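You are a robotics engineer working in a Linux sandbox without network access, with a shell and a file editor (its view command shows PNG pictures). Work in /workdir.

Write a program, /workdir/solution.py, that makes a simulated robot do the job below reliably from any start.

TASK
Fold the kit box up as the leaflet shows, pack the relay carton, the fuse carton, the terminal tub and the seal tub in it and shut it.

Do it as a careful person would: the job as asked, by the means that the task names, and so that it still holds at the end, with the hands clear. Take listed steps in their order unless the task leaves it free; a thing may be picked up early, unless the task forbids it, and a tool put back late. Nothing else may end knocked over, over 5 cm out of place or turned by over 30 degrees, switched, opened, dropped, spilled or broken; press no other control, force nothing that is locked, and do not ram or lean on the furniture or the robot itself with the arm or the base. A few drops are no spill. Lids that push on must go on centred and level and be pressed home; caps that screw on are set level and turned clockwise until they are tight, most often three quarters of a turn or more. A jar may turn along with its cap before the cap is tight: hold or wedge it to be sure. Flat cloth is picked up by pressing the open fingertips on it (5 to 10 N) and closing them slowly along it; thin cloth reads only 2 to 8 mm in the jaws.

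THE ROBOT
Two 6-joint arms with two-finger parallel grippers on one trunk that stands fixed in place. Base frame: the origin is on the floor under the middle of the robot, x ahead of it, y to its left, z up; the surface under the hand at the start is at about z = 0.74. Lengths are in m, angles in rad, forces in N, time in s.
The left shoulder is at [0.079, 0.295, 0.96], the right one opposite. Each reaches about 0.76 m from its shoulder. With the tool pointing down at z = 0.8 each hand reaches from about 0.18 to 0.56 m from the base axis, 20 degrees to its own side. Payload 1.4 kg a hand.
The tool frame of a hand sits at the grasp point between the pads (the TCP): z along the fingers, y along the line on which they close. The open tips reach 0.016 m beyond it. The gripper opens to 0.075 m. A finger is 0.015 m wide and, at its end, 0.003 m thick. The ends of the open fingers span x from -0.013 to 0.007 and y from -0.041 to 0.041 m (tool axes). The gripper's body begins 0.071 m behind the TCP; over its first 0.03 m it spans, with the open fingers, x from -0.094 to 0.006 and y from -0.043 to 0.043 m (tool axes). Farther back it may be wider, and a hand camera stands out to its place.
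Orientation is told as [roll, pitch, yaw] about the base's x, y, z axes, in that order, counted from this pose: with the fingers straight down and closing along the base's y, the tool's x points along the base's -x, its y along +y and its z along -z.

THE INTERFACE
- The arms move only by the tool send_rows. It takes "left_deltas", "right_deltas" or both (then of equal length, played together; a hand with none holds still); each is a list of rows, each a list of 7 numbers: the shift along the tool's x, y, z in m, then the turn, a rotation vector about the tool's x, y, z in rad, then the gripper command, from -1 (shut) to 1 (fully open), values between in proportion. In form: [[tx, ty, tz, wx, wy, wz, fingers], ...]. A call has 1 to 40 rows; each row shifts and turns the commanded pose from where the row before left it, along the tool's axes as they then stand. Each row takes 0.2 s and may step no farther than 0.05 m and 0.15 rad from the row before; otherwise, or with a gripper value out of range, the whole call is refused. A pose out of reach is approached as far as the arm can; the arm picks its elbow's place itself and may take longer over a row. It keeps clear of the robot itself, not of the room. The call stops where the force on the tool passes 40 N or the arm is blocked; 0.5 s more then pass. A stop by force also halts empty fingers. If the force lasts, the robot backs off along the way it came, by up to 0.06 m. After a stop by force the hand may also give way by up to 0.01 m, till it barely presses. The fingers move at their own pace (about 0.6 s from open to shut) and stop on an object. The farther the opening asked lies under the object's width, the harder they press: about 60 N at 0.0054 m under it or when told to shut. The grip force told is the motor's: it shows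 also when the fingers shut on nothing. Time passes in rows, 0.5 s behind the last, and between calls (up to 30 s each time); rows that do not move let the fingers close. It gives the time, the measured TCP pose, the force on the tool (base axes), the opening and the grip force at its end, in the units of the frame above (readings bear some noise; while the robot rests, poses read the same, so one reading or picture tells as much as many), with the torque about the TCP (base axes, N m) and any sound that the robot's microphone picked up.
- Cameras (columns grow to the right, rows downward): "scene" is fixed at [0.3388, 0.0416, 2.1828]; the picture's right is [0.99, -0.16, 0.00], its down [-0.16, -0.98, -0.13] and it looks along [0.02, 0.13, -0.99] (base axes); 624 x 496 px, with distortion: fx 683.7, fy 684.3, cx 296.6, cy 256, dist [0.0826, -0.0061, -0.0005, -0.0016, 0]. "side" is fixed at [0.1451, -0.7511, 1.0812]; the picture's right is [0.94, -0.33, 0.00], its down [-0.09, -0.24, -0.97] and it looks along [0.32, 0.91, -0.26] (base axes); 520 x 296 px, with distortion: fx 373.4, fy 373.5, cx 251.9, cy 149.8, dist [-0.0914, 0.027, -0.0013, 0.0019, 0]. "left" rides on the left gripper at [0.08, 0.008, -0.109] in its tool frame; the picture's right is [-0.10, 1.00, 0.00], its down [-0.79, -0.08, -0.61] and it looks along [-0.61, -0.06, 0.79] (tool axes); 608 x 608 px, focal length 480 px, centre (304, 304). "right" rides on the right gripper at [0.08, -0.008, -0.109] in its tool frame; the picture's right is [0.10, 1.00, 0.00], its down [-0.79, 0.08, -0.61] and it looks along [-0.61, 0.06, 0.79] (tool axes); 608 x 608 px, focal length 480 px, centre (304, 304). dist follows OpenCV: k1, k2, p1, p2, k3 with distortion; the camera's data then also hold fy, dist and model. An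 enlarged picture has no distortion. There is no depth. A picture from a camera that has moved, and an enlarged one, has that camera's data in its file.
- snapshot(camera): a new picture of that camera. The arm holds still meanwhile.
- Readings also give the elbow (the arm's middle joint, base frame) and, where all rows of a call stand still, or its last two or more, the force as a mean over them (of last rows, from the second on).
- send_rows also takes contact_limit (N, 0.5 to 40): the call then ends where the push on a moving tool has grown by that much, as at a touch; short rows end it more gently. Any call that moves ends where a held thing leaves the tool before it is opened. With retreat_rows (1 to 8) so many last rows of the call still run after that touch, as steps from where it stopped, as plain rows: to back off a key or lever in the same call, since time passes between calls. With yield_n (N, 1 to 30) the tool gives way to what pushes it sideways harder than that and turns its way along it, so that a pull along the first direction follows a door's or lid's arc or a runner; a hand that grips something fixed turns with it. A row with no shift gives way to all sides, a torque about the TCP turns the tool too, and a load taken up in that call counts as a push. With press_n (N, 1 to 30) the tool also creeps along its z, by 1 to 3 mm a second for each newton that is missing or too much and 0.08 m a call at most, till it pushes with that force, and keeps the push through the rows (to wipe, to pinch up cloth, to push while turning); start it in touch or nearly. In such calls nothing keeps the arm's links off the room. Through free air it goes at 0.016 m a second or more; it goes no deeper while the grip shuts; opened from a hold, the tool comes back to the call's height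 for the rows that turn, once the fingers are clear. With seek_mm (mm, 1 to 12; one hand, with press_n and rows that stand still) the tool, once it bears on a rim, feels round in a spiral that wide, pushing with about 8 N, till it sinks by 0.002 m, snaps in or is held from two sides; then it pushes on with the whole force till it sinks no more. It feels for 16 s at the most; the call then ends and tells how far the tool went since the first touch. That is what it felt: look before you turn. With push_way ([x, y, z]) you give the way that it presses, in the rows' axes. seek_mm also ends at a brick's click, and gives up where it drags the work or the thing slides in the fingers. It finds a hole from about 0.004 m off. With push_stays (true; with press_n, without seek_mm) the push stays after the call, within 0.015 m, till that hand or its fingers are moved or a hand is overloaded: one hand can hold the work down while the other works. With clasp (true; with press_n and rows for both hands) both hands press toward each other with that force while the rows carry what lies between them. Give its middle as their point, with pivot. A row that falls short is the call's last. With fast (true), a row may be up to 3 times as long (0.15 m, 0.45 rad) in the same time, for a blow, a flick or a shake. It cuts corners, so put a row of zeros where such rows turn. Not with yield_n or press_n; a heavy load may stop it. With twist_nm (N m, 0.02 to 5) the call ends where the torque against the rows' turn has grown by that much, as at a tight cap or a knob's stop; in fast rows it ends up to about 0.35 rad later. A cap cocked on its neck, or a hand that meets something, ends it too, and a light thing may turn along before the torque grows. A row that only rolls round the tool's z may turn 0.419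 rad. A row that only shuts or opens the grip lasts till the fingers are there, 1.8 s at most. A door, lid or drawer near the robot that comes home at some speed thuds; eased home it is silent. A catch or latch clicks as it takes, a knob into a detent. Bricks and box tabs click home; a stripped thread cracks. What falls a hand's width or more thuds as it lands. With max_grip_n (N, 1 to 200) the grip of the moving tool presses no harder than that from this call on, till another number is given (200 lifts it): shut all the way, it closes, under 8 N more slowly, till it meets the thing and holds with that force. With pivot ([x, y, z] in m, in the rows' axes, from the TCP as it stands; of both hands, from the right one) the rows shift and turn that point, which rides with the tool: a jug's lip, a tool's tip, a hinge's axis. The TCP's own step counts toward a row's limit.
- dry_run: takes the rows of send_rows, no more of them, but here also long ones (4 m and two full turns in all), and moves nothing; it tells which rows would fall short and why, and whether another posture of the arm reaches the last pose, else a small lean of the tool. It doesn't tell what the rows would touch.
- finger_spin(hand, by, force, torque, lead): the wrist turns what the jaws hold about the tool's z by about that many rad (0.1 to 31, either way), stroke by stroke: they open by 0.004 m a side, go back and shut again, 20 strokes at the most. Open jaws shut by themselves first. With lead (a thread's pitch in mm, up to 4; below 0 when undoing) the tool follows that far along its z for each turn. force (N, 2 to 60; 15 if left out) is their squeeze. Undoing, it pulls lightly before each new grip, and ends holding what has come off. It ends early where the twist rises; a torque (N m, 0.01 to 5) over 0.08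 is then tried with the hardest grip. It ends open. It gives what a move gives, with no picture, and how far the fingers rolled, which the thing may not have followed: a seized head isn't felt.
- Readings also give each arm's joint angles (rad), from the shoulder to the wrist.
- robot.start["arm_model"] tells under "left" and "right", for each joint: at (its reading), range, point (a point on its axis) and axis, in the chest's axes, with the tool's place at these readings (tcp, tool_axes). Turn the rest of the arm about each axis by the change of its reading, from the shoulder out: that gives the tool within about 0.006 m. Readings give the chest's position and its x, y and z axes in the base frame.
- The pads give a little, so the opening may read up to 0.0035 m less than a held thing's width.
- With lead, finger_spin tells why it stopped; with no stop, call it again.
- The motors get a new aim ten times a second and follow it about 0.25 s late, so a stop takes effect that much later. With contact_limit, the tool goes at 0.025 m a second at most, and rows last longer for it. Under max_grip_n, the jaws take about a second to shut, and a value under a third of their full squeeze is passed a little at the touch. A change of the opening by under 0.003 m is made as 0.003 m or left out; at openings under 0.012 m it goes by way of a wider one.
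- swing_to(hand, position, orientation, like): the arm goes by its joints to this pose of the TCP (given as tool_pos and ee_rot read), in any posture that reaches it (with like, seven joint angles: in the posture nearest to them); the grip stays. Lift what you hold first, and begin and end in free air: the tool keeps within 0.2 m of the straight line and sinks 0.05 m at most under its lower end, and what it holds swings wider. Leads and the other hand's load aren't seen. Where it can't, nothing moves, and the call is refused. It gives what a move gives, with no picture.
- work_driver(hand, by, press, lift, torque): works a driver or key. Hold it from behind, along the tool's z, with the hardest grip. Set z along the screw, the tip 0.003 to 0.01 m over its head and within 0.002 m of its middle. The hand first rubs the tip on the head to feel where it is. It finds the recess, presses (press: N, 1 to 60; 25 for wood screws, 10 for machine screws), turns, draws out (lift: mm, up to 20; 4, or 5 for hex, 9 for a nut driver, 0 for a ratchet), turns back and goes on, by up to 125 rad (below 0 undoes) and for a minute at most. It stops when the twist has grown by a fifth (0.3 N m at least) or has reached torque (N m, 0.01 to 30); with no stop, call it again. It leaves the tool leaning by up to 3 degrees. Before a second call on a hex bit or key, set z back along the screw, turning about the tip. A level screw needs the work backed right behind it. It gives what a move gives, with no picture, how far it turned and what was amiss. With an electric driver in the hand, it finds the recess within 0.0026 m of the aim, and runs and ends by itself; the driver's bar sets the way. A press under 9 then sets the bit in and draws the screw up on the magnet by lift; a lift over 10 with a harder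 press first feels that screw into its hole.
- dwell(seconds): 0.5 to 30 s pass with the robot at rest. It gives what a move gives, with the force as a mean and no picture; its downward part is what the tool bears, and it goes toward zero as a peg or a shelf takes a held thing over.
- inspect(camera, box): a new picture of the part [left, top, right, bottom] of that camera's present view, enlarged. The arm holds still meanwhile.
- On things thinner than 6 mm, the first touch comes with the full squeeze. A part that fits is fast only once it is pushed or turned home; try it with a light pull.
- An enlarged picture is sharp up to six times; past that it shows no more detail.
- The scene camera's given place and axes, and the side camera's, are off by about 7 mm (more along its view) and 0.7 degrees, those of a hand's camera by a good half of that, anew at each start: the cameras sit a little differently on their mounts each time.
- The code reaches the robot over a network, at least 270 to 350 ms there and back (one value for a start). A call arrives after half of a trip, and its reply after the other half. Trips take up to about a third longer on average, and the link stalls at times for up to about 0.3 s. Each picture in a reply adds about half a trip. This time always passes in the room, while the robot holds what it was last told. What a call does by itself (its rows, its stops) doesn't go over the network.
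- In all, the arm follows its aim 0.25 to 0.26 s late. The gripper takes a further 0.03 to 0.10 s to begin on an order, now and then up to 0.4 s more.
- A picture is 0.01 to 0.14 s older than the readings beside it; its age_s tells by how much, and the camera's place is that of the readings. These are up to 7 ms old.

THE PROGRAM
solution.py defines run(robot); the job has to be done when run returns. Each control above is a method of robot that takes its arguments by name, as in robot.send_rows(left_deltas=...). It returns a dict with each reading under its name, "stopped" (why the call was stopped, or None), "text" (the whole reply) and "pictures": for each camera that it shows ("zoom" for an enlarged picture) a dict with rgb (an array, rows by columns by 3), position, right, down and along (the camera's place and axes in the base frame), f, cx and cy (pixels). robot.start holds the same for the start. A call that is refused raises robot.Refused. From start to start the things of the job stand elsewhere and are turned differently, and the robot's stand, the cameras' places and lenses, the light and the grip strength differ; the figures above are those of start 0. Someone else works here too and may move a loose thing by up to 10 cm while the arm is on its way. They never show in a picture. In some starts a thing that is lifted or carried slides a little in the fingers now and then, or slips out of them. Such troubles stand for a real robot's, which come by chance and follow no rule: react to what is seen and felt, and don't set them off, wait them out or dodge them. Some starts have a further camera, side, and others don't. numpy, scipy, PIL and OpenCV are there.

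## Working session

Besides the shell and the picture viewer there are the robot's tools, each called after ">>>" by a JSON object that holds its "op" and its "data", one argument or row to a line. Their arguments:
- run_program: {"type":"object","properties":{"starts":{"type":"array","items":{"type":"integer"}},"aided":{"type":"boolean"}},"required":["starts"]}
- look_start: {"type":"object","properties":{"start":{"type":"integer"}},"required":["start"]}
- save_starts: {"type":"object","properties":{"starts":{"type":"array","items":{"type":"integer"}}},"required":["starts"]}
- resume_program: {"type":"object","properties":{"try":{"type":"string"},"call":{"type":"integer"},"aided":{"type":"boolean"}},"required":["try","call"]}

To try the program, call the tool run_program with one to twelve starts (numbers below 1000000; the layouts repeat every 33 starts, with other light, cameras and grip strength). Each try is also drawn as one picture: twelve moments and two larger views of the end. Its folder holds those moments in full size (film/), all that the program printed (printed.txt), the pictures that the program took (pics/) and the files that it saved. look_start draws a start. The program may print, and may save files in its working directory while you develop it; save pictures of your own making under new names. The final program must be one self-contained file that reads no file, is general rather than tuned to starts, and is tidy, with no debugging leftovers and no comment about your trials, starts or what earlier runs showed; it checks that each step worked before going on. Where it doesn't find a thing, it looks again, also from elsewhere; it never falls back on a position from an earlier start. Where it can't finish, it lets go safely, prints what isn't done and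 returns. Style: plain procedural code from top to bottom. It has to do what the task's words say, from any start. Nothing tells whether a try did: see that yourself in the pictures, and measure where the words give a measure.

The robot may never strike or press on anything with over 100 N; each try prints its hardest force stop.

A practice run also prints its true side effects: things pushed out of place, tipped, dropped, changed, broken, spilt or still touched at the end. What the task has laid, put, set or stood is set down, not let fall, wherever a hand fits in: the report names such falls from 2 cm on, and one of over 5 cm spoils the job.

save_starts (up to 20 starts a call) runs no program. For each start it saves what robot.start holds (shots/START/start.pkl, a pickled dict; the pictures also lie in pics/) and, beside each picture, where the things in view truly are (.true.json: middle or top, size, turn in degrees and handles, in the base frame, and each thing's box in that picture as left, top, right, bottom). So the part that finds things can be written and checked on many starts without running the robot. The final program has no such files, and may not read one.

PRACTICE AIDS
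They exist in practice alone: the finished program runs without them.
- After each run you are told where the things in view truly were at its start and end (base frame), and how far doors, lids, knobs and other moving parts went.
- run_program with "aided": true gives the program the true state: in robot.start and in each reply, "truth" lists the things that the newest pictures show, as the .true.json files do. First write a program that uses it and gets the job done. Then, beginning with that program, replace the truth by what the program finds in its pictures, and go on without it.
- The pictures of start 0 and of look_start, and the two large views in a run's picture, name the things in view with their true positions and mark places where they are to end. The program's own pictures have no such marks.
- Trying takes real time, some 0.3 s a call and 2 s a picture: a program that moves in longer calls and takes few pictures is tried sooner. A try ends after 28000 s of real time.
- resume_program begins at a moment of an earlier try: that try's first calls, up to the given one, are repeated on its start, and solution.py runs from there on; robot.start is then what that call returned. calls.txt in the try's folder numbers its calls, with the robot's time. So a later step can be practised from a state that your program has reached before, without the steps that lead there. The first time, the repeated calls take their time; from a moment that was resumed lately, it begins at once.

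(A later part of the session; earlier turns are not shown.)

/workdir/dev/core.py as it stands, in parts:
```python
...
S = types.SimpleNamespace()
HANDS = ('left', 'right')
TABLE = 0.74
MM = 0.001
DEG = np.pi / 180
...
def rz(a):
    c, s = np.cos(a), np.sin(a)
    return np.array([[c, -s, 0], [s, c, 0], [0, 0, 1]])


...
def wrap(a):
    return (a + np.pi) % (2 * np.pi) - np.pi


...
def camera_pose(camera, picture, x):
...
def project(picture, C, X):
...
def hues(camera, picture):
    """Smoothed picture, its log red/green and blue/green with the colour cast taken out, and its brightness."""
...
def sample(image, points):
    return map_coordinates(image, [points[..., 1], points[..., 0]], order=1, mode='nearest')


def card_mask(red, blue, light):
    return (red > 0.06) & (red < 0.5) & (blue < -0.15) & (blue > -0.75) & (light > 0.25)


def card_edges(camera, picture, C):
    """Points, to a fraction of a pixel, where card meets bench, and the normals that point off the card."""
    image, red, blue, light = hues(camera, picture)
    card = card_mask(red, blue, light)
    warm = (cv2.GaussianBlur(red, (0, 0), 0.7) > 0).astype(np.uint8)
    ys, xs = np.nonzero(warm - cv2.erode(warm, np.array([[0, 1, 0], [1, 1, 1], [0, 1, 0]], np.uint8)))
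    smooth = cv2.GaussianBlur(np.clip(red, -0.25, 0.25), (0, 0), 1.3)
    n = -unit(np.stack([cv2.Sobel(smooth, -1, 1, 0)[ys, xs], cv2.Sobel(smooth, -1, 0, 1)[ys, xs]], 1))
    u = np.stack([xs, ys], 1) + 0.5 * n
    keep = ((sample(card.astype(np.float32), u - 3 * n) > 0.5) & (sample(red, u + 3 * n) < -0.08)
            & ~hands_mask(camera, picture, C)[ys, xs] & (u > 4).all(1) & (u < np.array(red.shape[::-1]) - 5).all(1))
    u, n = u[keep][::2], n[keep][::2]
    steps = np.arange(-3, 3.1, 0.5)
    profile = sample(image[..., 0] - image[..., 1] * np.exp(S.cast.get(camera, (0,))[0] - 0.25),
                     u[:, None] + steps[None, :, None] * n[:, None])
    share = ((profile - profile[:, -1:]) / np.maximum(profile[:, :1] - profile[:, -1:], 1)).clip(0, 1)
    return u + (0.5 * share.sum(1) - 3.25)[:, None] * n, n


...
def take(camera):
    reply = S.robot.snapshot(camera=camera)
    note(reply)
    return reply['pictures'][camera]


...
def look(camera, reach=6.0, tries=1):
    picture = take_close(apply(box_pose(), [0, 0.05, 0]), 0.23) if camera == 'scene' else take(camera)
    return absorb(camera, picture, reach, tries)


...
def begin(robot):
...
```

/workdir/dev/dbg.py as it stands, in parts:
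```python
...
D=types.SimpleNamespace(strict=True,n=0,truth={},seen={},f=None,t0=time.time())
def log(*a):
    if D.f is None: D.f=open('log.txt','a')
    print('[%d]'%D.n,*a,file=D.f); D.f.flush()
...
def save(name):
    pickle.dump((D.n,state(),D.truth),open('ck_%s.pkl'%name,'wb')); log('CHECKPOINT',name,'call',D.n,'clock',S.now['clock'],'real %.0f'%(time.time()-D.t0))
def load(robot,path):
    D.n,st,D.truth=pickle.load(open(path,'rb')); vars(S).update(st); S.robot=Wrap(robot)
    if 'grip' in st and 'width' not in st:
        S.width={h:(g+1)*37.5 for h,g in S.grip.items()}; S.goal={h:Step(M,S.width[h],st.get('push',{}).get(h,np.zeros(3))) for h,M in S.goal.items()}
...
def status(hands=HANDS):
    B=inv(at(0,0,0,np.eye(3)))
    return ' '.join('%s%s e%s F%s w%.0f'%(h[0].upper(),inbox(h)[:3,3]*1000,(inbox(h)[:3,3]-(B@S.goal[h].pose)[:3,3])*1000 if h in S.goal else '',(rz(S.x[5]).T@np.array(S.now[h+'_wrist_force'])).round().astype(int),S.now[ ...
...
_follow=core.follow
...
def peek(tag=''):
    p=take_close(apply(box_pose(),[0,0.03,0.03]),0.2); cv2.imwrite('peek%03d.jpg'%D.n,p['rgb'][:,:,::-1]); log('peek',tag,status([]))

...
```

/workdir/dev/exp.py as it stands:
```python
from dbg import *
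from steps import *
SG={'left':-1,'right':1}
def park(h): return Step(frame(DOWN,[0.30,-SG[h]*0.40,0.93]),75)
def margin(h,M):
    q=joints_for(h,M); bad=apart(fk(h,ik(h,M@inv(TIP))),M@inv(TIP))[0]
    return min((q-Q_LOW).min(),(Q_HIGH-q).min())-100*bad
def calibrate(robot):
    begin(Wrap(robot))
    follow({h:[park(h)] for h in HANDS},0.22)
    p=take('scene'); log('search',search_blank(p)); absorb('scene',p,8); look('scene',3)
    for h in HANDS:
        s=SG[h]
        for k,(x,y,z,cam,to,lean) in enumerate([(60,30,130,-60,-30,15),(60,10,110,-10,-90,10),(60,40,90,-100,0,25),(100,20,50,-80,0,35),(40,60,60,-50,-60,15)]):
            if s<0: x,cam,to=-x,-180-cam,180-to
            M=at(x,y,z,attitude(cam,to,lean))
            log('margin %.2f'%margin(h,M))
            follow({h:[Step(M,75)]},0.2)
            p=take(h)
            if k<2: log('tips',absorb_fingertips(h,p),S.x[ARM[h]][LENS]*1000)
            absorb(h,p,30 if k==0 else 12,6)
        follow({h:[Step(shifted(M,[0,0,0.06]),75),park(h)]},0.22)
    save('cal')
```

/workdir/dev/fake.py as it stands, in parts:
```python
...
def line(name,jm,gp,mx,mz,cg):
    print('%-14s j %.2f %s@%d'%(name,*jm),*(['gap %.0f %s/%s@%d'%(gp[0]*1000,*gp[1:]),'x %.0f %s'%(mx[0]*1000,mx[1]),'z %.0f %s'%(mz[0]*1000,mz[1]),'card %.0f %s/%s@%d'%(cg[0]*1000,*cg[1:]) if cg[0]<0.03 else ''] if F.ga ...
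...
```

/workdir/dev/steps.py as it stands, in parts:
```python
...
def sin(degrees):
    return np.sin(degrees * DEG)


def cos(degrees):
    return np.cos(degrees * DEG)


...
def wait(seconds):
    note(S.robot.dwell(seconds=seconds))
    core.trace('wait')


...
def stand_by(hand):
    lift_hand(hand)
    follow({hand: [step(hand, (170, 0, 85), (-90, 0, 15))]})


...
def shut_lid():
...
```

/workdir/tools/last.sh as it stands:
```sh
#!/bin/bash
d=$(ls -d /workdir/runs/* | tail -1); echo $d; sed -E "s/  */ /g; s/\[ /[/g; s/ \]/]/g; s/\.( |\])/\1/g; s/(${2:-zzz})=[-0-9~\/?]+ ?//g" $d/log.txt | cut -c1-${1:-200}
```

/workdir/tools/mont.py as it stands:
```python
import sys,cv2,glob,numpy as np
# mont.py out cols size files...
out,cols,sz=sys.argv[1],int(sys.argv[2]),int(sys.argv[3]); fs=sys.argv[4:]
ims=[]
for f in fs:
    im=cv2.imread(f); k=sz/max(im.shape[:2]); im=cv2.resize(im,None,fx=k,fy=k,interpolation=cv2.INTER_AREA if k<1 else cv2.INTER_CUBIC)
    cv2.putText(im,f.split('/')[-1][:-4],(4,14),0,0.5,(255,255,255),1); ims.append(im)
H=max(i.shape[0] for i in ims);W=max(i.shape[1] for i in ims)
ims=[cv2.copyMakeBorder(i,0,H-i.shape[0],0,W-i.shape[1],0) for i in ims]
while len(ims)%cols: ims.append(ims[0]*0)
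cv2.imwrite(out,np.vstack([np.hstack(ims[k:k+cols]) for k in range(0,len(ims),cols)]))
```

```bash
cd /workdir && cat >> dev/dbg.py <<'E'
def stepwise(mod,snap=None):
    """run every step of a follow as its own call, for finer logs"""
    def f(paths,*a,**kw):
        n=max(map(len,paths.values())); name=sys._getframe(1).f_code.co_name
        for k in range(n):
            r=_follow({h:[p[min(k,len(p)-1)]] for h,p in paths.items()},*a,**kw); log(name,k,status(paths))
        if snap: cv2.imwrite('side%03d.jpg'%D.n,take(snap)['rgb'][:,:,::-1])
        return r
    mod.follow=f
E
cat > solution.py <<'E'
import sys; sys.path.insert(0,'/workdir/dev')
from exp import *
import steps
def run(robot):
    load(robot,'/workdir/runs/056_start24/ck_open.pkl')
    look('scene',4)
    stepwise(steps,'side')
    shut_lid()
    stand_by('left'); stand_by('right')
    wait(20); peek(); save('shut')
E
```

```text
(no output)
```

>>> {"op": "resume_program", "data": {
  "try": "056_start24",
  "call": 222,
  "aided": true
}}

```text
start 24: the program ran to its end; ended at 733 s after 55 calls; force stops 0; side effects: none; picture: runs/057_start24/film.png
truly, at the start (base frame, m): kit box middle [0.393, 0.037, 0.741], turned -81.0 degrees; relay carton middle [0.569, 0.239, 0.755], turned -139.0 degrees; kit box inside top [0.395, 0.038, 0.743], turned -81.0 degrees; fuse carton middle [0.562, 0.323, 0.75], turned -135.0 degrees; terminal tub middle [0.363, -0.221, 0.753], turned -41.0 degrees; seal tub middle [0.435, -0.215, 0.751], turned 36.0 degrees; kit box right front ear middle [0.321, -0.084, 0.741], turned to -0.0 degrees (shut 90.0, open 0.0); kit box right side middle [0.411, -0.069, 0.741], turned to 0.0 degrees (shut 90.0, open 0.0); kit box front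 wall middle [0.306, 0.023, 0.741], turned to -0.0 degrees (shut 90.0, open 0.0); kit box wall top middle [0.281, 0.019, 0.741], turned to -0.0 degrees (shut 90.0, open 0.0); kit box inner wall middle [0.257, 0.015, 0.741], turned to -0.0 degrees (shut 90.0, open 0.0); kit box right back ear middle [0.497, -0.055, 0.741], turned to 0.0 degrees (shut 90.0, open 0.0); kit box back wall middle [0.48, 0.052, 0.741], turned to -0.0 degrees (shut 90.0, open 0.0); kit box left front ear middle [0.286, 0.129, 0.741], turned to -0.0 degrees (shut 90.0, open 0.0); kit box left side middle [0.375, 0.144, 0.741], turned to 0.0 degrees (shut 90.0, open 0.0); kit box right lid wing middle [0.581, -0.031, 0.741], turned to 0.0 degrees (shut 90.0, open 0.0)
truly, at the end (base frame, m): kit box middle [0.333, 0.006, 0.741], turned -135.0 degrees; relay carton middle [0.569, 0.239, 0.755], turned -139.0 degrees; kit box inside top [0.334, 0.005, 0.743], turned -135.0 degrees; fuse carton middle [0.562, 0.323, 0.75], turned -135.0 degrees; terminal tub middle [0.363, -0.221, 0.753], turned -41.0 degrees; seal tub middle [0.435, -0.215, 0.751], turned 36.0 degrees; kit box right lid wing middle [0.356, -0.132, 0.825], turned to 91.9 degrees (shut 90.0, open 0.0); kit box lid middle [0.423, -0.084, 0.817], turned to 45.1 degrees (shut 90.0, open 0.0); kit box lid flap middle [0.429, -0.09, 0.886], turned to 70.3 degrees (shut 90.0, open 0.0); kit box right back ear middle [0.334, -0.084, 0.763], turned to 88.2 degrees (shut 90.0, open 0.0); kit box left side middle [0.393, 0.067, 0.763], turned to 91.7 degrees (shut 90.0, open 0.0); kit box back wall middle [0.394, -0.055, 0.75], turned to 24.4 degrees (shut 90.0, open 0.0); kit box left lid wing middle [0.471, -0.016, 0.825], turned to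 90.5 degrees (shut 90.0, open 0.0); kit box wall top middle [0.288, 0.051, 0.785], turned to 83.3 degrees (shut 90.0, open 0.0); kit box front wall middle [0.285, 0.053, 0.763], turned to 89.4 degrees (shut 90.0, open 0.0); kit box inner wall middle [0.29, 0.048, 0.764], turned to 95.7 degrees (shut 90.0, open 0.0)
truly, parts that move: kit box right front ear turns from 90 (shut) to 0 (open) degrees: -0 at the start, -0 to -0 on the way, -0 at the end; kit box right side turns from 90 (shut) to 0 (open) degrees: 0 at the start, 0 to 88.7 on the way, 88.7 at the end; kit box front wall turns from 90 (shut) to 0 (open) degrees: -0 at the start, -0 to 89.4 on the way, 89.4 at the end; kit box wall top turns from 90 (shut) to 0 (open) degrees: -0 at the start, -0 to 83.3 on the way, 83.3 at the end; kit box inner wall turns from 90 (shut) to 0 (open) degrees: -0 at the start, -0 to 95.7 on the way, 95.7 at the end; kit box right back ear turns from 90 (shut) to 0 (open) degrees: 0 at the start, 0 to 89.8 on the way, 88.2 at the end; kit box back wall turns from 90 (shut) to 0 (open) degrees: -0 at the start, -0 to 90.4 on the way, 24.4 at the end; kit box left front ear turns from 90 (shut) to 0 (open) degrees: -0 at the start, -0 to -0 on the way, -0 at the end
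```

```bash
cd /workdir && tools/last.sh 190 'rside|lside|rfe|lfe|front|top|inner|rbe|lbe'
```

```text
/workdir/runs/057_start24
[223] look scene True fit 0.61 n 486 0.1s jump box [388.3 3.4] -89.3 (392 4 741 y-89 t0) back=42~4/43 lid=22~5/? rwing=93~6/92 lwing=94~5/91 flap=72~8/?
[224] shut_lid 0 L[-32.8 -91.1 84.4] e[-2.8 -1.1 -0.6] F[2 3 0] w0 R[141.6 153.5 86.6] e[1.6 1.1 -1.3] F[0 -3 0] w0 | lid=18 rwing=92 flap=70 (392 4 741 y-89 t0)
[225] shut_lid 1 L[-32.5 -88.7 18.1] e[-2.5 -3.7 -3.9] F[1 -1 2] w0 R[60.6 151 85.3] e[0.6 -1.3 -2.6] F[1 -5 1] w0 | back=43 lid=18 rwing=92 flap=70 (393 5 741 y-89 t0)
[226] shut_lid 2 L[-32.6 -73.9 17.9] e[-2.6 -3.9 -4.1] F[-1 -3 2] w0 R[60.7 151.6 84.9] e[0.7 -0.8 -3] F[1 2 0] w0 | back=43 lid=19 rwing=92 flap=70 (394 5 741 y-89 t0)
[228] shut_lid 0 R[62.9 138.2 89.1] e[2.9 -0.7 -5.3] F[0 5 -1] w0 | back=48 lid=19 rwing=92 flap=70 (394 5 742 y-89 t0)
[229] shut_lid 1 R[63.7 104.3 108.4] e[3.7 1.2 -4.6] F[0 5 -2] w0 | back=60 lid=22 rwing=92 flap=70 (395 6 745 y-89 t3)
[230] shut_lid 2 R[62.9 68.5 115.9] e[2.9 2.3 -2] F[-1 4 0] w0 | back=71 lid=26 rwing=92 flap=70 (393 5 746 y-92 t4)
[231] shut_lid 3 R[62 30.6 107.1] e[2 2.6 -2.4] F[0 4 -1] w0 | back=79 lid=28 rwing=92 lwing=90 flap=70 (375 -21 741 y-119 t0)
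[232] shut_lid 4 R[63.2 19.4 99.2] e[3.2 3.5 -1.2] F[1 4 -1] w0 | back=85 lid=28 rwing=92 lwing=90 flap=70 (375 -21 741 y-119 t0)
[233] shut_lid 5 R[62.8 10.8 89.6] e[2.8 5 0.4] F[1 4 0] w0 | back=90 lid=30 rwing=92 flap=70 (375 -21 741 y-119 t0)
[235] shut_lid 0 L[-31.3 -102.7 28.9] e[-1.3 -2.7 -1.1] F[2 2 -1] w0 | back=76 lid=28 rwing=92 lwing=90 flap=70 (352 -12 741 y-124 t0)
[236] shut_lid 1 L[-30.1 -101.7 125] e[-0.1 -1.7 -0] F[0 0 -2] w0 | back=62 lid=24 rwing=92 lwing=90 flap=70 (332 3 741 y-126 t0)
[237] shut_lid 2 L[-37.5 -35.6 122.8] e[-2.5 -0.3 -0.6] F[-2 -5 0] w45 | back=62 lid=24 rwing=92 lwing=90 flap=70 (331 3 742 y-126 t0)
[238] shut_lid 3 L[-37.5 -36.1 105.4] e[-2.5 -0.8 3.1] F[0 -1 2] w45 | back=61 lid=24 rwing=92 lwing=90 flap=78 (331 4 741 y-127 t0)
[240] shut_lid 0 L[-37.2 -42.2 84.7] e[-2.2 -0.4 1] F[0 4 1] w42 | back=60 lid=25 rwing=92 lwing=90 flap=84 (330 5 741 y-127 t0)
[242] shut_lid 0 R[62.8 12.8 98.2] e[2.8 -1 -3.7] F[0 -1 -2] w0 | back=59 lid=24 rwing=92 lwing=90 flap=78 (328 7 741 y-129 t0)
[243] shut_lid 1 R[51.1 94 79.4] e[1.1 -1 -0.6] F[1 -4 0] w0 | back=46 lid=21 lwing=90 flap=70 (328 7 741 y-129 t0)
[244] shut_lid 2 R[49.8 92.6 36.5] e[-0.2 2.6 16.5] F[0 2 7] w0 | back=26 lid=73 lwing=90 flap=87 (334 3 770 y-129 t25)
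[246] shut_lid 0 R[48.4 77.4 40.2] e[-1.6 4.4 20.2] F[-1 6 6] w0 | back=23 lid=79 lwing=90 flap=88 (335 2 772 y-131 t23)
[248] shut_lid 0 L[-35.3 -37.4 80.2] e[-0.3 3.8 -0.3] F[2 3 0] w36 | back=24 lid=79 lwing=90 flap=88 (335 2 773 y-131 t24)
[249] shut_lid 1 L[-34.3 -30.2 82.1] e[0.7 9.4 2.5] F[1 1 0] w34 | back=26 lid=79 lwing=90 flap=88 (335 2 775 y-131 t26)
[250] shut_lid 2 L[-33.4 -22.2 84.9] e[1.6 15.8 6] F[2 2 -1] w31 | back=27 lid=79 lwing=90 flap=88 (336 1 777 y-131 t28)
[251] shut_lid 3 L[-31.3 -17.3 89.9] e[3.7 19 11.3] F[3 2 -1] w28 | back=29 lid=80 lwing=90 flap=88 (337 0 779 y-131 t30)
[253] shut_lid 0 L[-32.3 -19.8 81] e[2.7 19.8 13.4] F[0 2 2] w28 | back=24 lid=80 lwing=90 flap=88 (335 2 773 y-131 t24)
[254] shut_lid 1 L[-32.8 -24 70.7] e[2.2 18.1 14.2] F[-1 2 2] w31 | back=18 lid=80 lwing=90 flap=88 (333 4 766 y-131 t18)
[256] shut_lid 0 L[-33.3 -47.6 57.9] e[1 1.1 1.3] F[-1 -3 0] w40 | back=14 lid=80 lwing=90 flap=88 (332 5 762 y-131 t14)
[257] shut_lid 1 L[-33.4 -56.4 52.9] e[1.2 0.4 -0.1] F[-2 -3 0] w52 | back=12 lid=80 lwing=90 flap=88 (331 6 759 y-131 t12)
[258] shut_lid 2 L[-35.3 -60.1 41.2] e[-0.3 -2.4 -5.1] F[-1 -4 1] w52 | back=9 lid=80 lwing=90 flap=88 (331 6 757 y-131 t10)
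[260] shut_lid 0 L[-38.4 -63 31.9] e[-3.4 -5.3 -11] F[1 0 3] w52 | back=5 lid=80 lwing=90 flap=88 (331 7 752 y-131 t6)
[262] wait | back=5 lid=80 lwing=90 flap=88 (331 7 752 y-131 t6) t693 real 495
[263] shut_lid 0 L[-35.8 -59.7 42.3] e[-0.8 -2 -4] F[1 0 -2] w52 | back=8 lid=80 lwing=90 flap=88 (331 6 756 y-131 t9)
[264] shut_lid 1 L[-34.2 -51.3 84.8] e[0.8 -3.4 -2.8] F[1 -1 -2] w52 | back=8 lid=80 lwing=90 flap=88 (331 6 756 y-131 t9)
[266] lift_hand 0 L[-33.8 -48.9 86] e[1.2 -1 -1.7] F[-1 -3 -2] w52 | back=8 lid=80 lwing=90 flap=88 (331 6 756 y-131 t9)
[267] lift_hand 1 L[-33.9 -48.6 86.2] e[1.1 -0.8 -1.5] F[1 1 -1] w52 | back=8 lid=80 lwing=90 flap=88 (331 6 756 y-131 t9)
[269] stand_by 0 L[-170.1 -3.3 82.6] e[-0.1 -3.3 -2.4] F[1 0 0] w0 | back=8 lid=80 rwing=92 lwing=90 flap=88 (331 6 756 y-131 t9)
[271] lift_hand 0 R[46.1 73.6 40.3] e[-3.9 0.6 20.3] F[1 0 5] w0 | back=8 lid=80 rwing=92 lwing=90 flap=88 (331 6 756 y-131 t9)
[272] lift_hand 1 R[48.5 72 84.9] e[-1.5 -1 -0.1] F[-1 0 -2] w0 | back=24 lid=51 rwing=92 lwing=90 flap=70 (333 6 741 y-135 t0)
[274] stand_by 0 R[170.1 -0 82.6] e[0.1 -0 -2.4] F[-1 4 -1] w0 | back=24 lid=45 rwing=92 lwing=90 flap=70 (333 6 741 y-135 t0)
[276] wait | back=24 lid=45 rwing=92 lwing=90 flap=70 (333 6 741 y-135 t0) t732 real 539
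[277] peek | back=24 lid=45 rwing=92 lwing=90 flap=70 (333 6 741 y-135 t0)
[277] CHECKPOINT shut call 277 clock 732.1 real 540
```

```bash
cd /workdir && ls runs | tail -3 && d=runs/057_start24 && ls $d/side*.jpg && python3 tools/mont.py view/a.jpg 4 360 $(ls $d/side*.jpg | head -8)
```

```text
055_start24
056_start24
057_start24
runs/057_start24/side226.jpg
runs/057_start24/side233.jpg
runs/057_start24/side238.jpg
runs/057_start24/side240.jpg
runs/057_start24/side244.jpg
runs/057_start24/side246.jpg
runs/057_start24/side251.jpg
runs/057_start24/side254.jpg
runs/057_start24/side258.jpg
runs/057_start24/side260.jpg
runs/057_start24/side264.jpg
runs/057_start24/side267.jpg
runs/057_start24/side269.jpg
runs/057_start24/side272.jpg
runs/057_start24/side274.jpg
```

View /workdir/view/a.jpg

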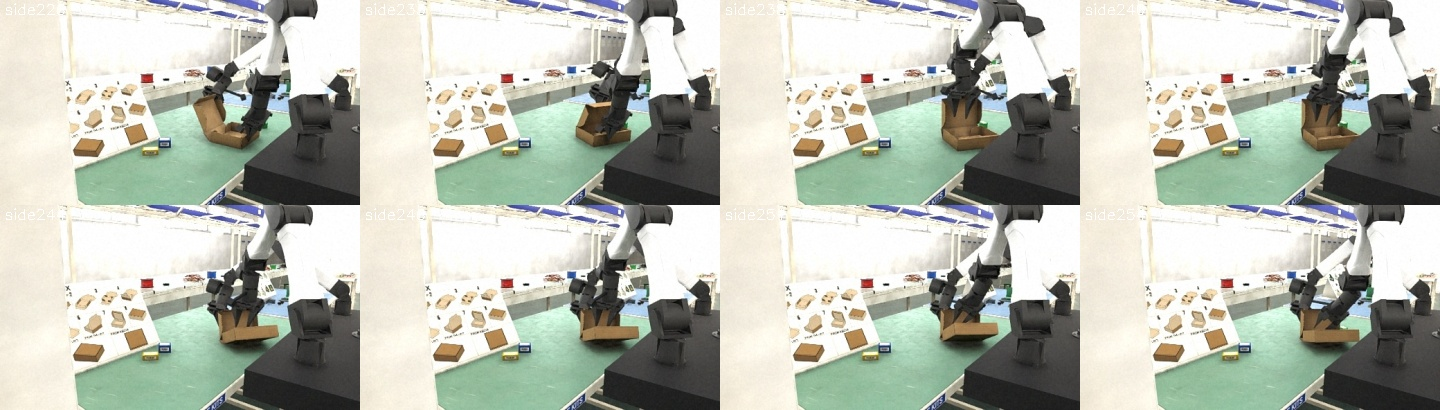

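```bash
cd /workdir
python3 - <<'E'
import json,numpy as np,cv2
sizes=set(); ims=[]
for s in range(33):
    t={x['name']:x for x in json.load(open(f'/workdir/shots/{s}/pics/000_scene.true.json'))['things']}
    b=t['kit box']; row='%2d box %.2f %.2f %4.0f |'%(s,*b['centre'][:2],b['yaw'])
    for n in('relay carton','fuse carton','terminal tub','seal tub'):
        if n not in t: row+='  ---'; continue
        c=t[n]['centre']; sizes.add((n,tuple(t[n]['size']))); sh=(0.06,0.3 if 'carton' in n else -0.3)
        row+='  %.2f %5.2f r%.2f'%(c[0],c[1],np.hypot(c[0]-sh[0],c[1]-sh[1]))
    print(row)
print(sizes)
E
```

```text
 0 box 0.44 0.02  -58 |  0.48  0.28 r0.42  0.29  0.24 r0.24  0.33 -0.21 r0.28  0.60 -0.10 r0.58
 1 box 0.36 -0.14  -94 |  0.38  0.17 r0.35  0.42  0.10 r0.41  0.45 -0.34 r0.39  0.36 -0.31 r0.30
 2 box 0.44 0.01  -74 |  0.41  0.28 r0.35  0.52  0.30 r0.46  0.36 -0.19 r0.31  0.53 -0.25 r0.47
 3 box 0.42 -0.04  -80 |  0.47  0.20 r0.42  0.35  0.13 r0.34  0.43 -0.23 r0.38  0.31 -0.23 r0.26
 4 box 0.36 -0.09  -95 |  0.38  0.11 r0.37  0.39  0.24 r0.34  0.30 -0.29 r0.24  0.49 -0.38 r0.44
 5 box 0.51 -0.11 -107 |  0.56  0.18 r0.52  0.35  0.06 r0.38  0.31 -0.27 r0.25  0.37 -0.35 r0.32
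 6 box 0.48 -0.03    4 |  0.34  0.23 r0.29  0.48  0.32 r0.42  0.30 -0.26 r0.25  0.63 -0.22 r0.58
 7 box 0.51 0.03   63 |  0.41  0.40 r0.36  0.51  0.31 r0.45  0.54 -0.21 r0.49  0.36 -0.17 r0.33
 8 box 0.43 -0.05  -77 |  0.41  0.20 r0.37  0.37  0.12 r0.36  0.42 -0.26 r0.36  0.57 -0.21 r0.52
 9 box 0.39 -0.03  170 |  0.49  0.20 r0.44  0.40  0.29 r0.34  0.49 -0.35 r0.43  0.30 -0.35 r0.24
10 box 0.45 -0.08  -85 |  0.32  0.14 r0.30  0.38  0.14 r0.36  0.55 -0.31 r0.49  0.39 -0.28 r0.33
11 box 0.42 -0.10 -110 |  0.32  0.10 r0.33  0.44  0.10 r0.43  0.49 -0.40 r0.44  0.31 -0.31 r0.25
12 box 0.40 -0.07  -67 |  0.47  0.17 r0.43  0.39  0.24 r0.33  0.59 -0.22 r0.53  0.33 -0.32 r0.27
13 box 0.47 -0.17   33 |  0.53  0.09 r0.51  0.44  0.22 r0.39  0.44 -0.40 r0.39  0.38 -0.43 r0.34
14 box 0.35 -0.18 -135 |  0.29  0.04 r0.35  0.31  0.26 r0.25  0.29 -0.40 r0.25  0.25 -0.34 r0.20
15 box 0.41 -0.10  -93 |  0.43  0.11 r0.42  0.31  0.10 r0.32  0.38 -0.30 r0.32  0.27 -0.45 r0.26
16 box 0.45 -0.10  -82 |  0.56  0.12 r0.53  0.44  0.13 r0.42  0.39 -0.42 r0.35  0.46 -0.30 r0.40
17 box 0.51 -0.17  -92 |  0.47  0.07 r0.47  0.34  0.03 r0.39  0.42 -0.35 r0.36  0.52 -0.50 r0.50
18 box 0.51 -0.03   72 |  0.54  0.19 r0.49  0.49  0.27 r0.44  0.58 -0.35 r0.53  0.49 -0.26 r0.43
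19 box 0.41 -0.04 -110 |  0.34  0.20 r0.30  0.48  0.20 r0.44  0.31 -0.23 r0.26  0.40 -0.24 r0.35
20 box 0.43 0.18 -131 |  0.46  0.41 r0.41  0.32  0.40 r0.28  0.48 -0.13 r0.45  0.58 -0.09 r0.56
21 box 0.38 -0.04 -118 |  0.50  0.13 r0.47  0.39  0.18 r0.35  0.27 -0.25 r0.21  0.40 -0.34 r0.34
22 box 0.32 -0.17  -92 |  0.38  0.10 r0.38  0.23  0.05 r0.30  0.25 -0.42 r0.22  0.49 -0.40 r0.44
23 box 0.42 0.03 -113 |  0.25  0.20 r0.21  0.41  0.37 r0.36  0.44 -0.22 r0.39  0.31 -0.19 r0.28
24 box 0.39 0.04  -81 |  0.57  0.24 r0.51  0.56  0.32 r0.50  0.36 -0.22 r0.31  0.43 -0.21 r0.38
25 box 0.47 0.04  -94 |  0.50  0.29 r0.44  0.42  0.23 r0.37  0.63 -0.20 r0.58  0.54 -0.16 r0.50
26 box 0.51 -0.13  103 |  0.46  0.09 r0.45  0.60  0.24 r0.54  0.48 -0.43 r0.44  0.50 -0.37 r0.44
27 box 0.47 -0.22  -90 |  0.46  0.20 r0.41  0.35  0.02 r0.40  0.41 -0.43 r0.37  0.27 -0.35 r0.22
28 box 0.30 -0.10  -95 |  0.51  0.18 r0.46  0.34  0.22 r0.29  0.38 -0.38 r0.33  0.43 -0.30 r0.37
29 box 0.45 0.03 -107 |  0.46  0.20 r0.41  0.37  0.24 r0.31  0.33 -0.18 r0.30  0.54 -0.22 r0.49
30 box 0.37 -0.13 -115 |  0.41  0.10 r0.41  0.27  0.19 r0.24  0.33 -0.33 r0.27  0.35 -0.42 r0.32
31 box 0.45 -0.09  -93 |  0.55  0.17 r0.51  0.40  0.13 r0.38  0.50 -0.48 r0.47  0.48 -0.36 r0.42
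32 box 0.48 -0.22  -82 |  0.38 -0.03 r0.46  0.54  0.15 r0.50  0.32 -0.36 r0.26  0.32 -0.47 r0.31
{('relay carton', (0.046, 0.034, 0.03)), ('terminal tub', (0.04, 0.04, 0.026)), ('fuse carton', (0.055, 0.032, 0.02)), ('seal tub', (0.036, 0.036, 0.022))}
```

View /workdir/view/plans.png

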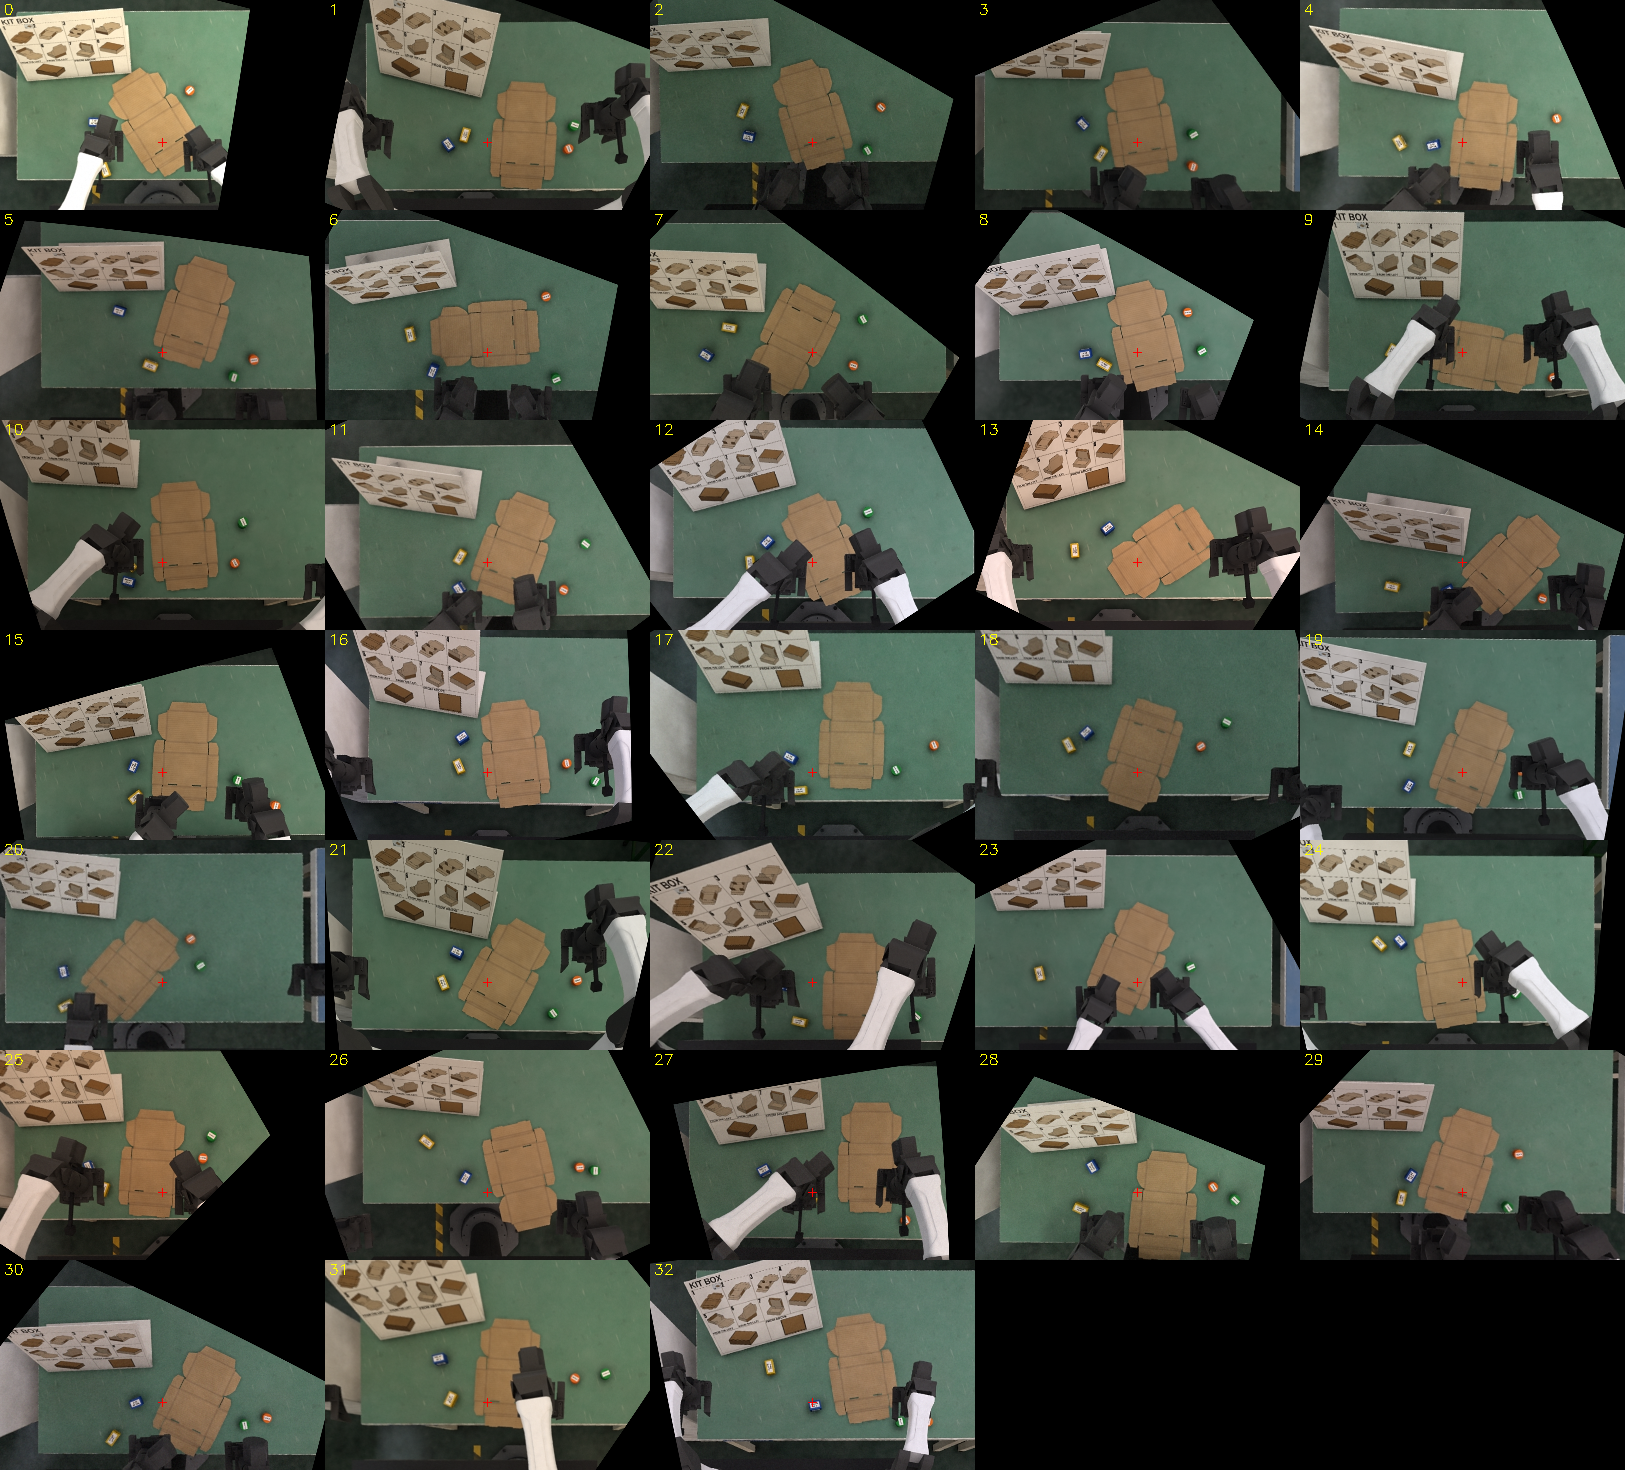

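```bash
cd /workdir && cat > tools/itemcrops.py <<'E'
import sys; sys.path.insert(0,'/workdir/dev')
from core import *
import pickle,json
import matplotlib; 
E
cat > tools/itemcrops.py <<'E'
import sys; sys.path.insert(0,'/workdir/dev')
from core import *
import pickle,json
N=('relay carton','fuse carton','terminal tub','seal tub'); crops={n:[] for n in N}; plot=np.full((600,600,3),255,np.uint8)
for s in range(35):
    st=pickle.load(open(f'shots/{s}/start.pkl','rb')); S.cast={}
    for cam in HANDS:
        p=st['pictures'][cam]; im,r,b,l=hues(cam,p)
        for t in json.load(open(f'shots/{s}/pics/000_{cam}.true.json'))['things']:
            if t['name'] in N and 'box' in t:
                x0,y0,x1,y1=t['box']
                if min(x0,y0)>8 and max(x1,y1)<600:
                    sl=np.s_[y0-8:y1+8,x0-8:x1+8]; crops[t['name']].append(cv2.resize(p['rgb'][sl],(110,110)))
                    u=np.clip(((r[sl]+1.5)*200).astype(int),0,599); v=np.clip(((1.2-b[sl])*200).astype(int),0,599); plot[v,u]=np.clip(p['rgb'][sl]*1.3,0,255)
rows=[np.hstack((c+[np.zeros((110,110,3),np.uint8)]*9)[:9]) for c in crops.values()]; print([len(c) for c in crops.values()])
for g in np.arange(-1.5,1.6,.5):
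    cv2.line(plot,(int((g+1.5)*200),0),(int((g+1.5)*200),599),(200,200,200)); cv2.line(plot,(0,int((1.2-g)*200)),(599,int((1.2-g)*200)),(200,200,200))
cv2.circle(plot,(300,240),3,(255,0,0),-1)
a=np.vstack(rows+[np.zeros((160,990,3),np.uint8)]); cv2.imwrite('view/a.jpg',np.hstack([a,plot])[:,:,::-1])
E
python3 tools/itemcrops.py
```

```text
[23, 21, 26, 28]
```

View /workdir/view/a.jpg

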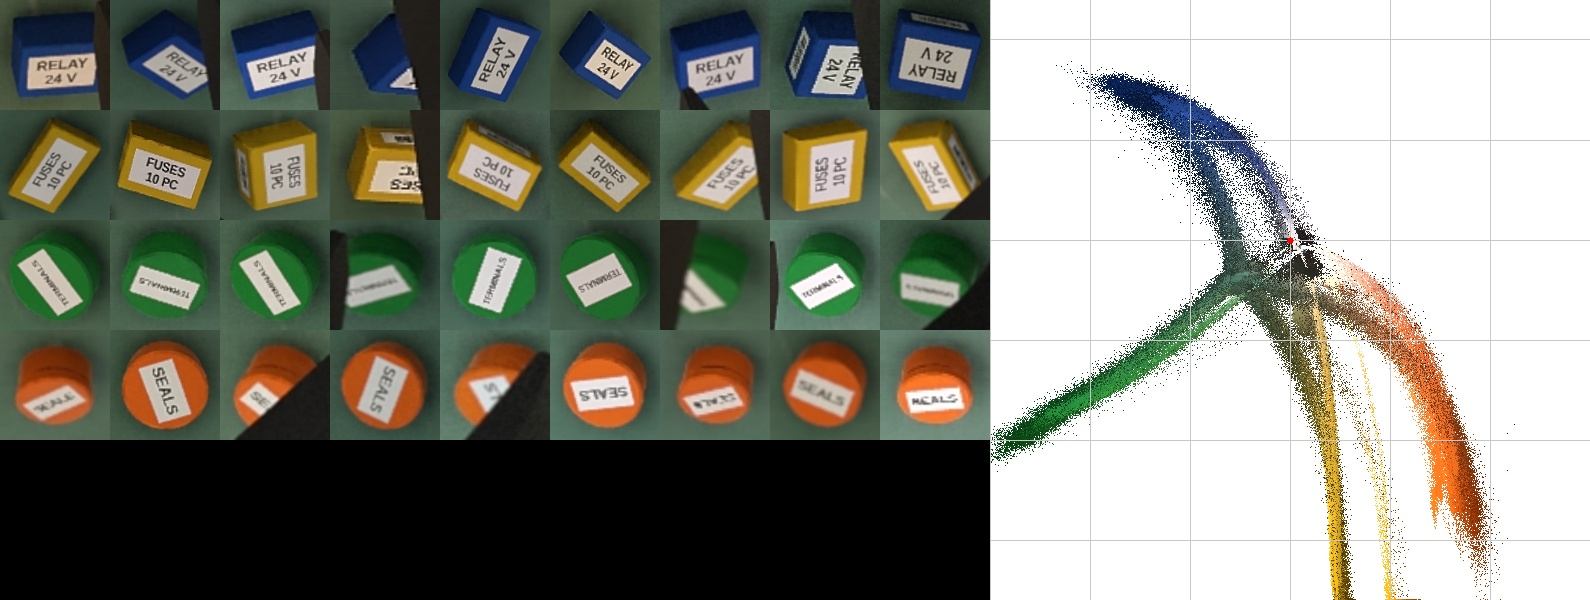

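```bash
cd /workdir && cat > dev/items.py <<'E'
import core
from core import *
from steps import *

# ---------------------------------------------------------------- the things to pack

Item = collections.namedtuple('Item', 'size round hue spot')
Sighting = collections.namedtuple('Sighting', 'centre yaw size misfit')
ITEMS = {  # size (mm); hue as a range of bearings and a least distance from the bench's; place in the box (mm)
    'relay carton': Item((46, 34, 30), False, (90, 140, 0.33), (-40, 24)),
    'fuse carton': Item((55, 32, 20), False, (-90, -53, 0.6), (-38, -21)),
    'terminal tub': Item((40, 40, 26), True, (-165, -120, 0.42), (46, 22)),
    'seal tub': Item((36, 36, 22), True, (-53, -12, 0.85), (20, -21)),
}
BEARINGS = np.stack([cos(np.arange(0, 360, 10)), sin(np.arange(0, 360, 10))], 1)


def item_points(name, centre, yaw, size):
    """Points on the edges of a thing that lies with this length, width and height."""
    if ITEMS[name].round:
        points = np.array([(*b, z) for b in BEARINGS for z in (-1, 1)])
        points = points if size == ITEMS[name].size else points[:, [0, 2, 1]]
    else:
        points = np.array([(x, y, z) for x in (-1, -0.5, 0, 0.5, 1) for y in (-1, 0, 1) for z in (-1, 1)])
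    return points * size * MM / 2 @ rz(yaw).T + centre


def fit_item(name, picture, C, pixels, floor):
    """Fit a thing's outline, upright or toppled, to the hull of these pixels."""
    seen = (pixels @ BEARINGS.T).max(0) + 0.5
    middle = (pixels.max(0) + pixels.min(0)) / 2
    ray = C[:3, :3] @ np.r_[(middle - [picture['cx'], picture['cy']]) / picture['f'], 1]
    length, width, height = ITEMS[name].size
    best = Sighting(None, 0, None, np.inf)
    for size in dict.fromkeys([(length, width, height), (length, height, width), (width, height, length)]):
        z = floor + size[2] * MM / 2
        start = C[:3, 3] + ray * (z - C[2, 3]) / ray[2]
        scale = (start - C[:3, 3]) @ C[:3, 2] / picture['f'] / MM

        def miss(v):
            outline = project(picture, C, item_points(name, [v[0], v[1], z], v[2], size))
            return ((outline @ BEARINGS.T).max(0) - seen) * scale
        for yaw in np.arange(0, 180, 45) * DEG if size[0] != size[1] else [0]:
            v = np.r_[start[:2], yaw]
            for soft in (8, 4, 2, 1, 1, 1):
                r = miss(v)
                J = np.stack([(miss(v + d) - r) / d.sum() for d in np.diag([1e-4, 1e-4, 1e-2])], 1)
                weight = 1 / (1 + (np.maximum(r, 0) / max(soft, scale)) ** 2)
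                v -= np.linalg.solve((J.T * weight) @ J + np.diag([1, 1, 50]), (J.T * weight) @ r)
            misfit = np.sqrt(np.mean(np.minimum(miss(v), 6) ** 2)) + (0 if size[2] == height else 0.5 + 0.5 * scale)
            if misfit < best.misfit:
                best = Sighting(np.r_[v[:2], z], v[2], size, misfit)
    return best


def sight_item(name, camera, picture, worst=3.0):
    """Where the picture shows a thing on the bench or in the box, or None."""
    _, red, blue, light = hues(camera, picture)
    C = camera_pose(camera, picture, S.x)
    low, high, least = ITEMS[name].hue
    bearing, strength = np.arctan2(blue + 0.18, red + 0.25) / DEG, np.hypot(blue + 0.18, red + 0.25)
    mask = ((bearing > low) & (bearing < high) & (strength > least) & (light > 0.08)).astype(np.uint8)
    pixel = picture['f'] * MM / (C[2, 3] - TABLE)
    if pixel > 1:
        mask = cv2.morphologyEx(mask, cv2.MORPH_OPEN, np.ones((3, 3)))
    ground = (bench_mask(red, blue, light) | card_mask(red, blue, light))
    count, labels = cv2.connectedComponents(cv2.dilate(mask, np.ones((int(12 * pixel) | 1,) * 2)))
    areas = np.bincount(labels[mask > 0], minlength=count)
    best = None
    for k in np.argsort(-areas)[:5]:
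        if areas[k] > 40 * pixel ** 2:
            pixels = cv2.convexHull(np.argwhere((labels == k) & (mask > 0))[:, ::-1].astype(np.int32))[:, 0]
            around = (pixels.max(0) + pixels.min(0)) / 2 + 0.9 * np.ptp(pixels, axis=0).max() * BEARINGS
            found = fit_item(name, picture, C, pixels.astype(float), TABLE + 0.001)
            if found.misfit < worst and sample(ground * 1.0, around).mean() > 0.3 and np.hypot(*found.centre[:2]) < 0.95:
                best, worst = found, found.misfit
    return best
E
python3 - <<'E'
import re
p='/workdir/dev/core.py'; s=open(p).read()
s=s.replace('''def card_edges(camera''','''def bench_mask(red, blue, light):
    return (abs(red + 0.25) < 0.14) & (abs(blue + 0.18) < 0.16) & (light > 0.5)


def card_edges(camera''',1)
open(p,'w').write(s)
E
cat > tools/itemtest.py <<'E'
import sys; sys.path.insert(0,'/workdir/dev')
from items import *
import pickle,json,time
np.set_printoptions(precision=0,suppress=True)
for cam in ('scene','left','right'):
  out=[]; t0=time.time()
  for s in range(35):
    st=pickle.load(open(f'shots/{s}/start.pkl','rb')); begin(types.SimpleNamespace(start=st))
    T={t['name']:t for t in json.load(open(f'shots/{s}/pics/000_scene.true.json'))['things']}
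    V={t['name']:t for t in json.load(open(f'shots/{s}/pics/000_{cam}.true.json'))['things']}
    for n in ITEMS:
        f=sight_item(n,cam,st['pictures'][cam],4.0)
        if f is None:
            if n in V and 'box' in V[n] and (cam=='scene' or (min(V[n]['box'])>3 and max(V[n]['box'])<604)): print(cam,s,n,'missed',V[n].get('box'))
            continue
        e=(f.centre-T[n]['centre'])*1000; dy=wrap(2*(f.yaw-T[n]['yaw']*DEG))/2/DEG*(not ITEMS[n].round)
        out.append((np.hypot(*e[:2]),abs(dy),f.misfit))
        if np.hypot(*e[:2])>50 or abs(dy)>12 or f.size!=ITEMS[n].size: print(cam,s,n,e,'%.0f'%dy,f.size,'%.1f'%f.misfit)
  print(cam,len(out),np.median(out,0).round(1).tolist(),np.percentile(out,90,axis=0).round(1).tolist(),'%.1fs'%(time.time()-t0))
E
python3 tools/itemtest.py
```

```text
scene 0 relay carton missed [334, 217, 353, 235]
scene 0 seal tub missed [427, 390, 446, 408]
scene 3 seal tub missed [180, 198, 196, 213]
scene 4 fuse carton missed [296, 204, 315, 218]
scene 4 seal tub missed [233, 421, 249, 438]
scene 9 fuse carton missed [151, 290, 167, 317]
scene 10 fuse carton missed [202, 282, 215, 299]
scene 11 seal tub missed [135, 320, 155, 340]
scene 12 seal tub missed [419, 403, 430, 407]
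scene 14 relay carton missed [307, 221, 329, 241]
scene 19 terminal tub missed [301, 120, 315, 137]
scene 19 seal tub missed [276, 128, 280, 134]
scene 20 relay carton missed [340, 323, 355, 340]
scene 20 fuse carton missed [359, 296, 377, 307]
scene 20 terminal tub missed [225, 239, 237, 250]
scene 20 seal tub missed [215, 266, 226, 277]
scene 22 relay carton missed [293, 190, 298, 197]
scene 23 fuse carton missed [368, 320, 386, 346]
scene 24 terminal tub missed [443, 311, 466, 332]
scene 25 relay carton missed [239, 240, 260, 263]
scene 25 fuse carton missed [222, 295, 251, 320]
scene 27 fuse carton missed [292, 265, 297, 279]
scene 27 seal tub missed [497, 346, 525, 370]
scene 31 fuse carton missed [244, 207, 267, 225]
scene 31 seal tub missed [395, 348, 412, 365]
scene 32 seal tub missed [463, 298, 472, 314]
scene 101 [12.8, 0.1, 1.3] [25.0, 2.5, 2.7] 6.1s
left 5 relay carton missed [438, 364, 462, 412]
left 7 fuse carton missed [405, 283, 440, 321]
left 8 seal tub [-42.  38.   1.] -0 (36, 36, 22) 4.0
left 9 relay carton [-22.  -9.   1.] 14 (46, 34, 30) 3.9
left 12 relay carton missed [413, 252, 482, 310]
left 13 fuse carton [-23. -25.   1.] -13 (55, 32, 20) 2.7
left 15 relay carton missed [409, 250, 476, 323]
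left 17 relay carton missed [337, 292, 405, 355]
left 17 fuse carton missed [275, 158, 360, 221]
left 18 fuse carton missed [188, 336, 194, 355]
left 20 relay carton missed [475, 297, 491, 314]
left 21 relay carton [-6. 25.  1.] 51 (46, 34, 30) 3.7
left 24 fuse carton missed [182, 396, 193, 423]
left 28 relay carton missed [402, 279, 436, 347]
left 32 fuse carton missed [72, 377, 85, 389]
left 33 fuse carton [-9. -2. 18.] 70 (32, 20, 55) 3.5
left 45 [17.2, 3.0, 2.2] [31.3, 9.5, 3.7] 3.1s
right 0 seal tub [-36. -36.   1.] 0 (36, 36, 22) 3.7
right 4 seal tub missed [139, 242, 179, 287]
right 7 terminal tub missed [166, 334, 195, 377]
right 9 seal tub [-16.  -3.   8.] 0 (36, 22, 36) 3.9
right 26 seal tub missed [184, 246, 205, 291]
right 31 seal tub [-34.   7.   8.] -0 (36, 22, 36) 2.9
right 59 [19.6, 0.0, 1.6] [34.1, 0.0, 3.1] 3.1s
```

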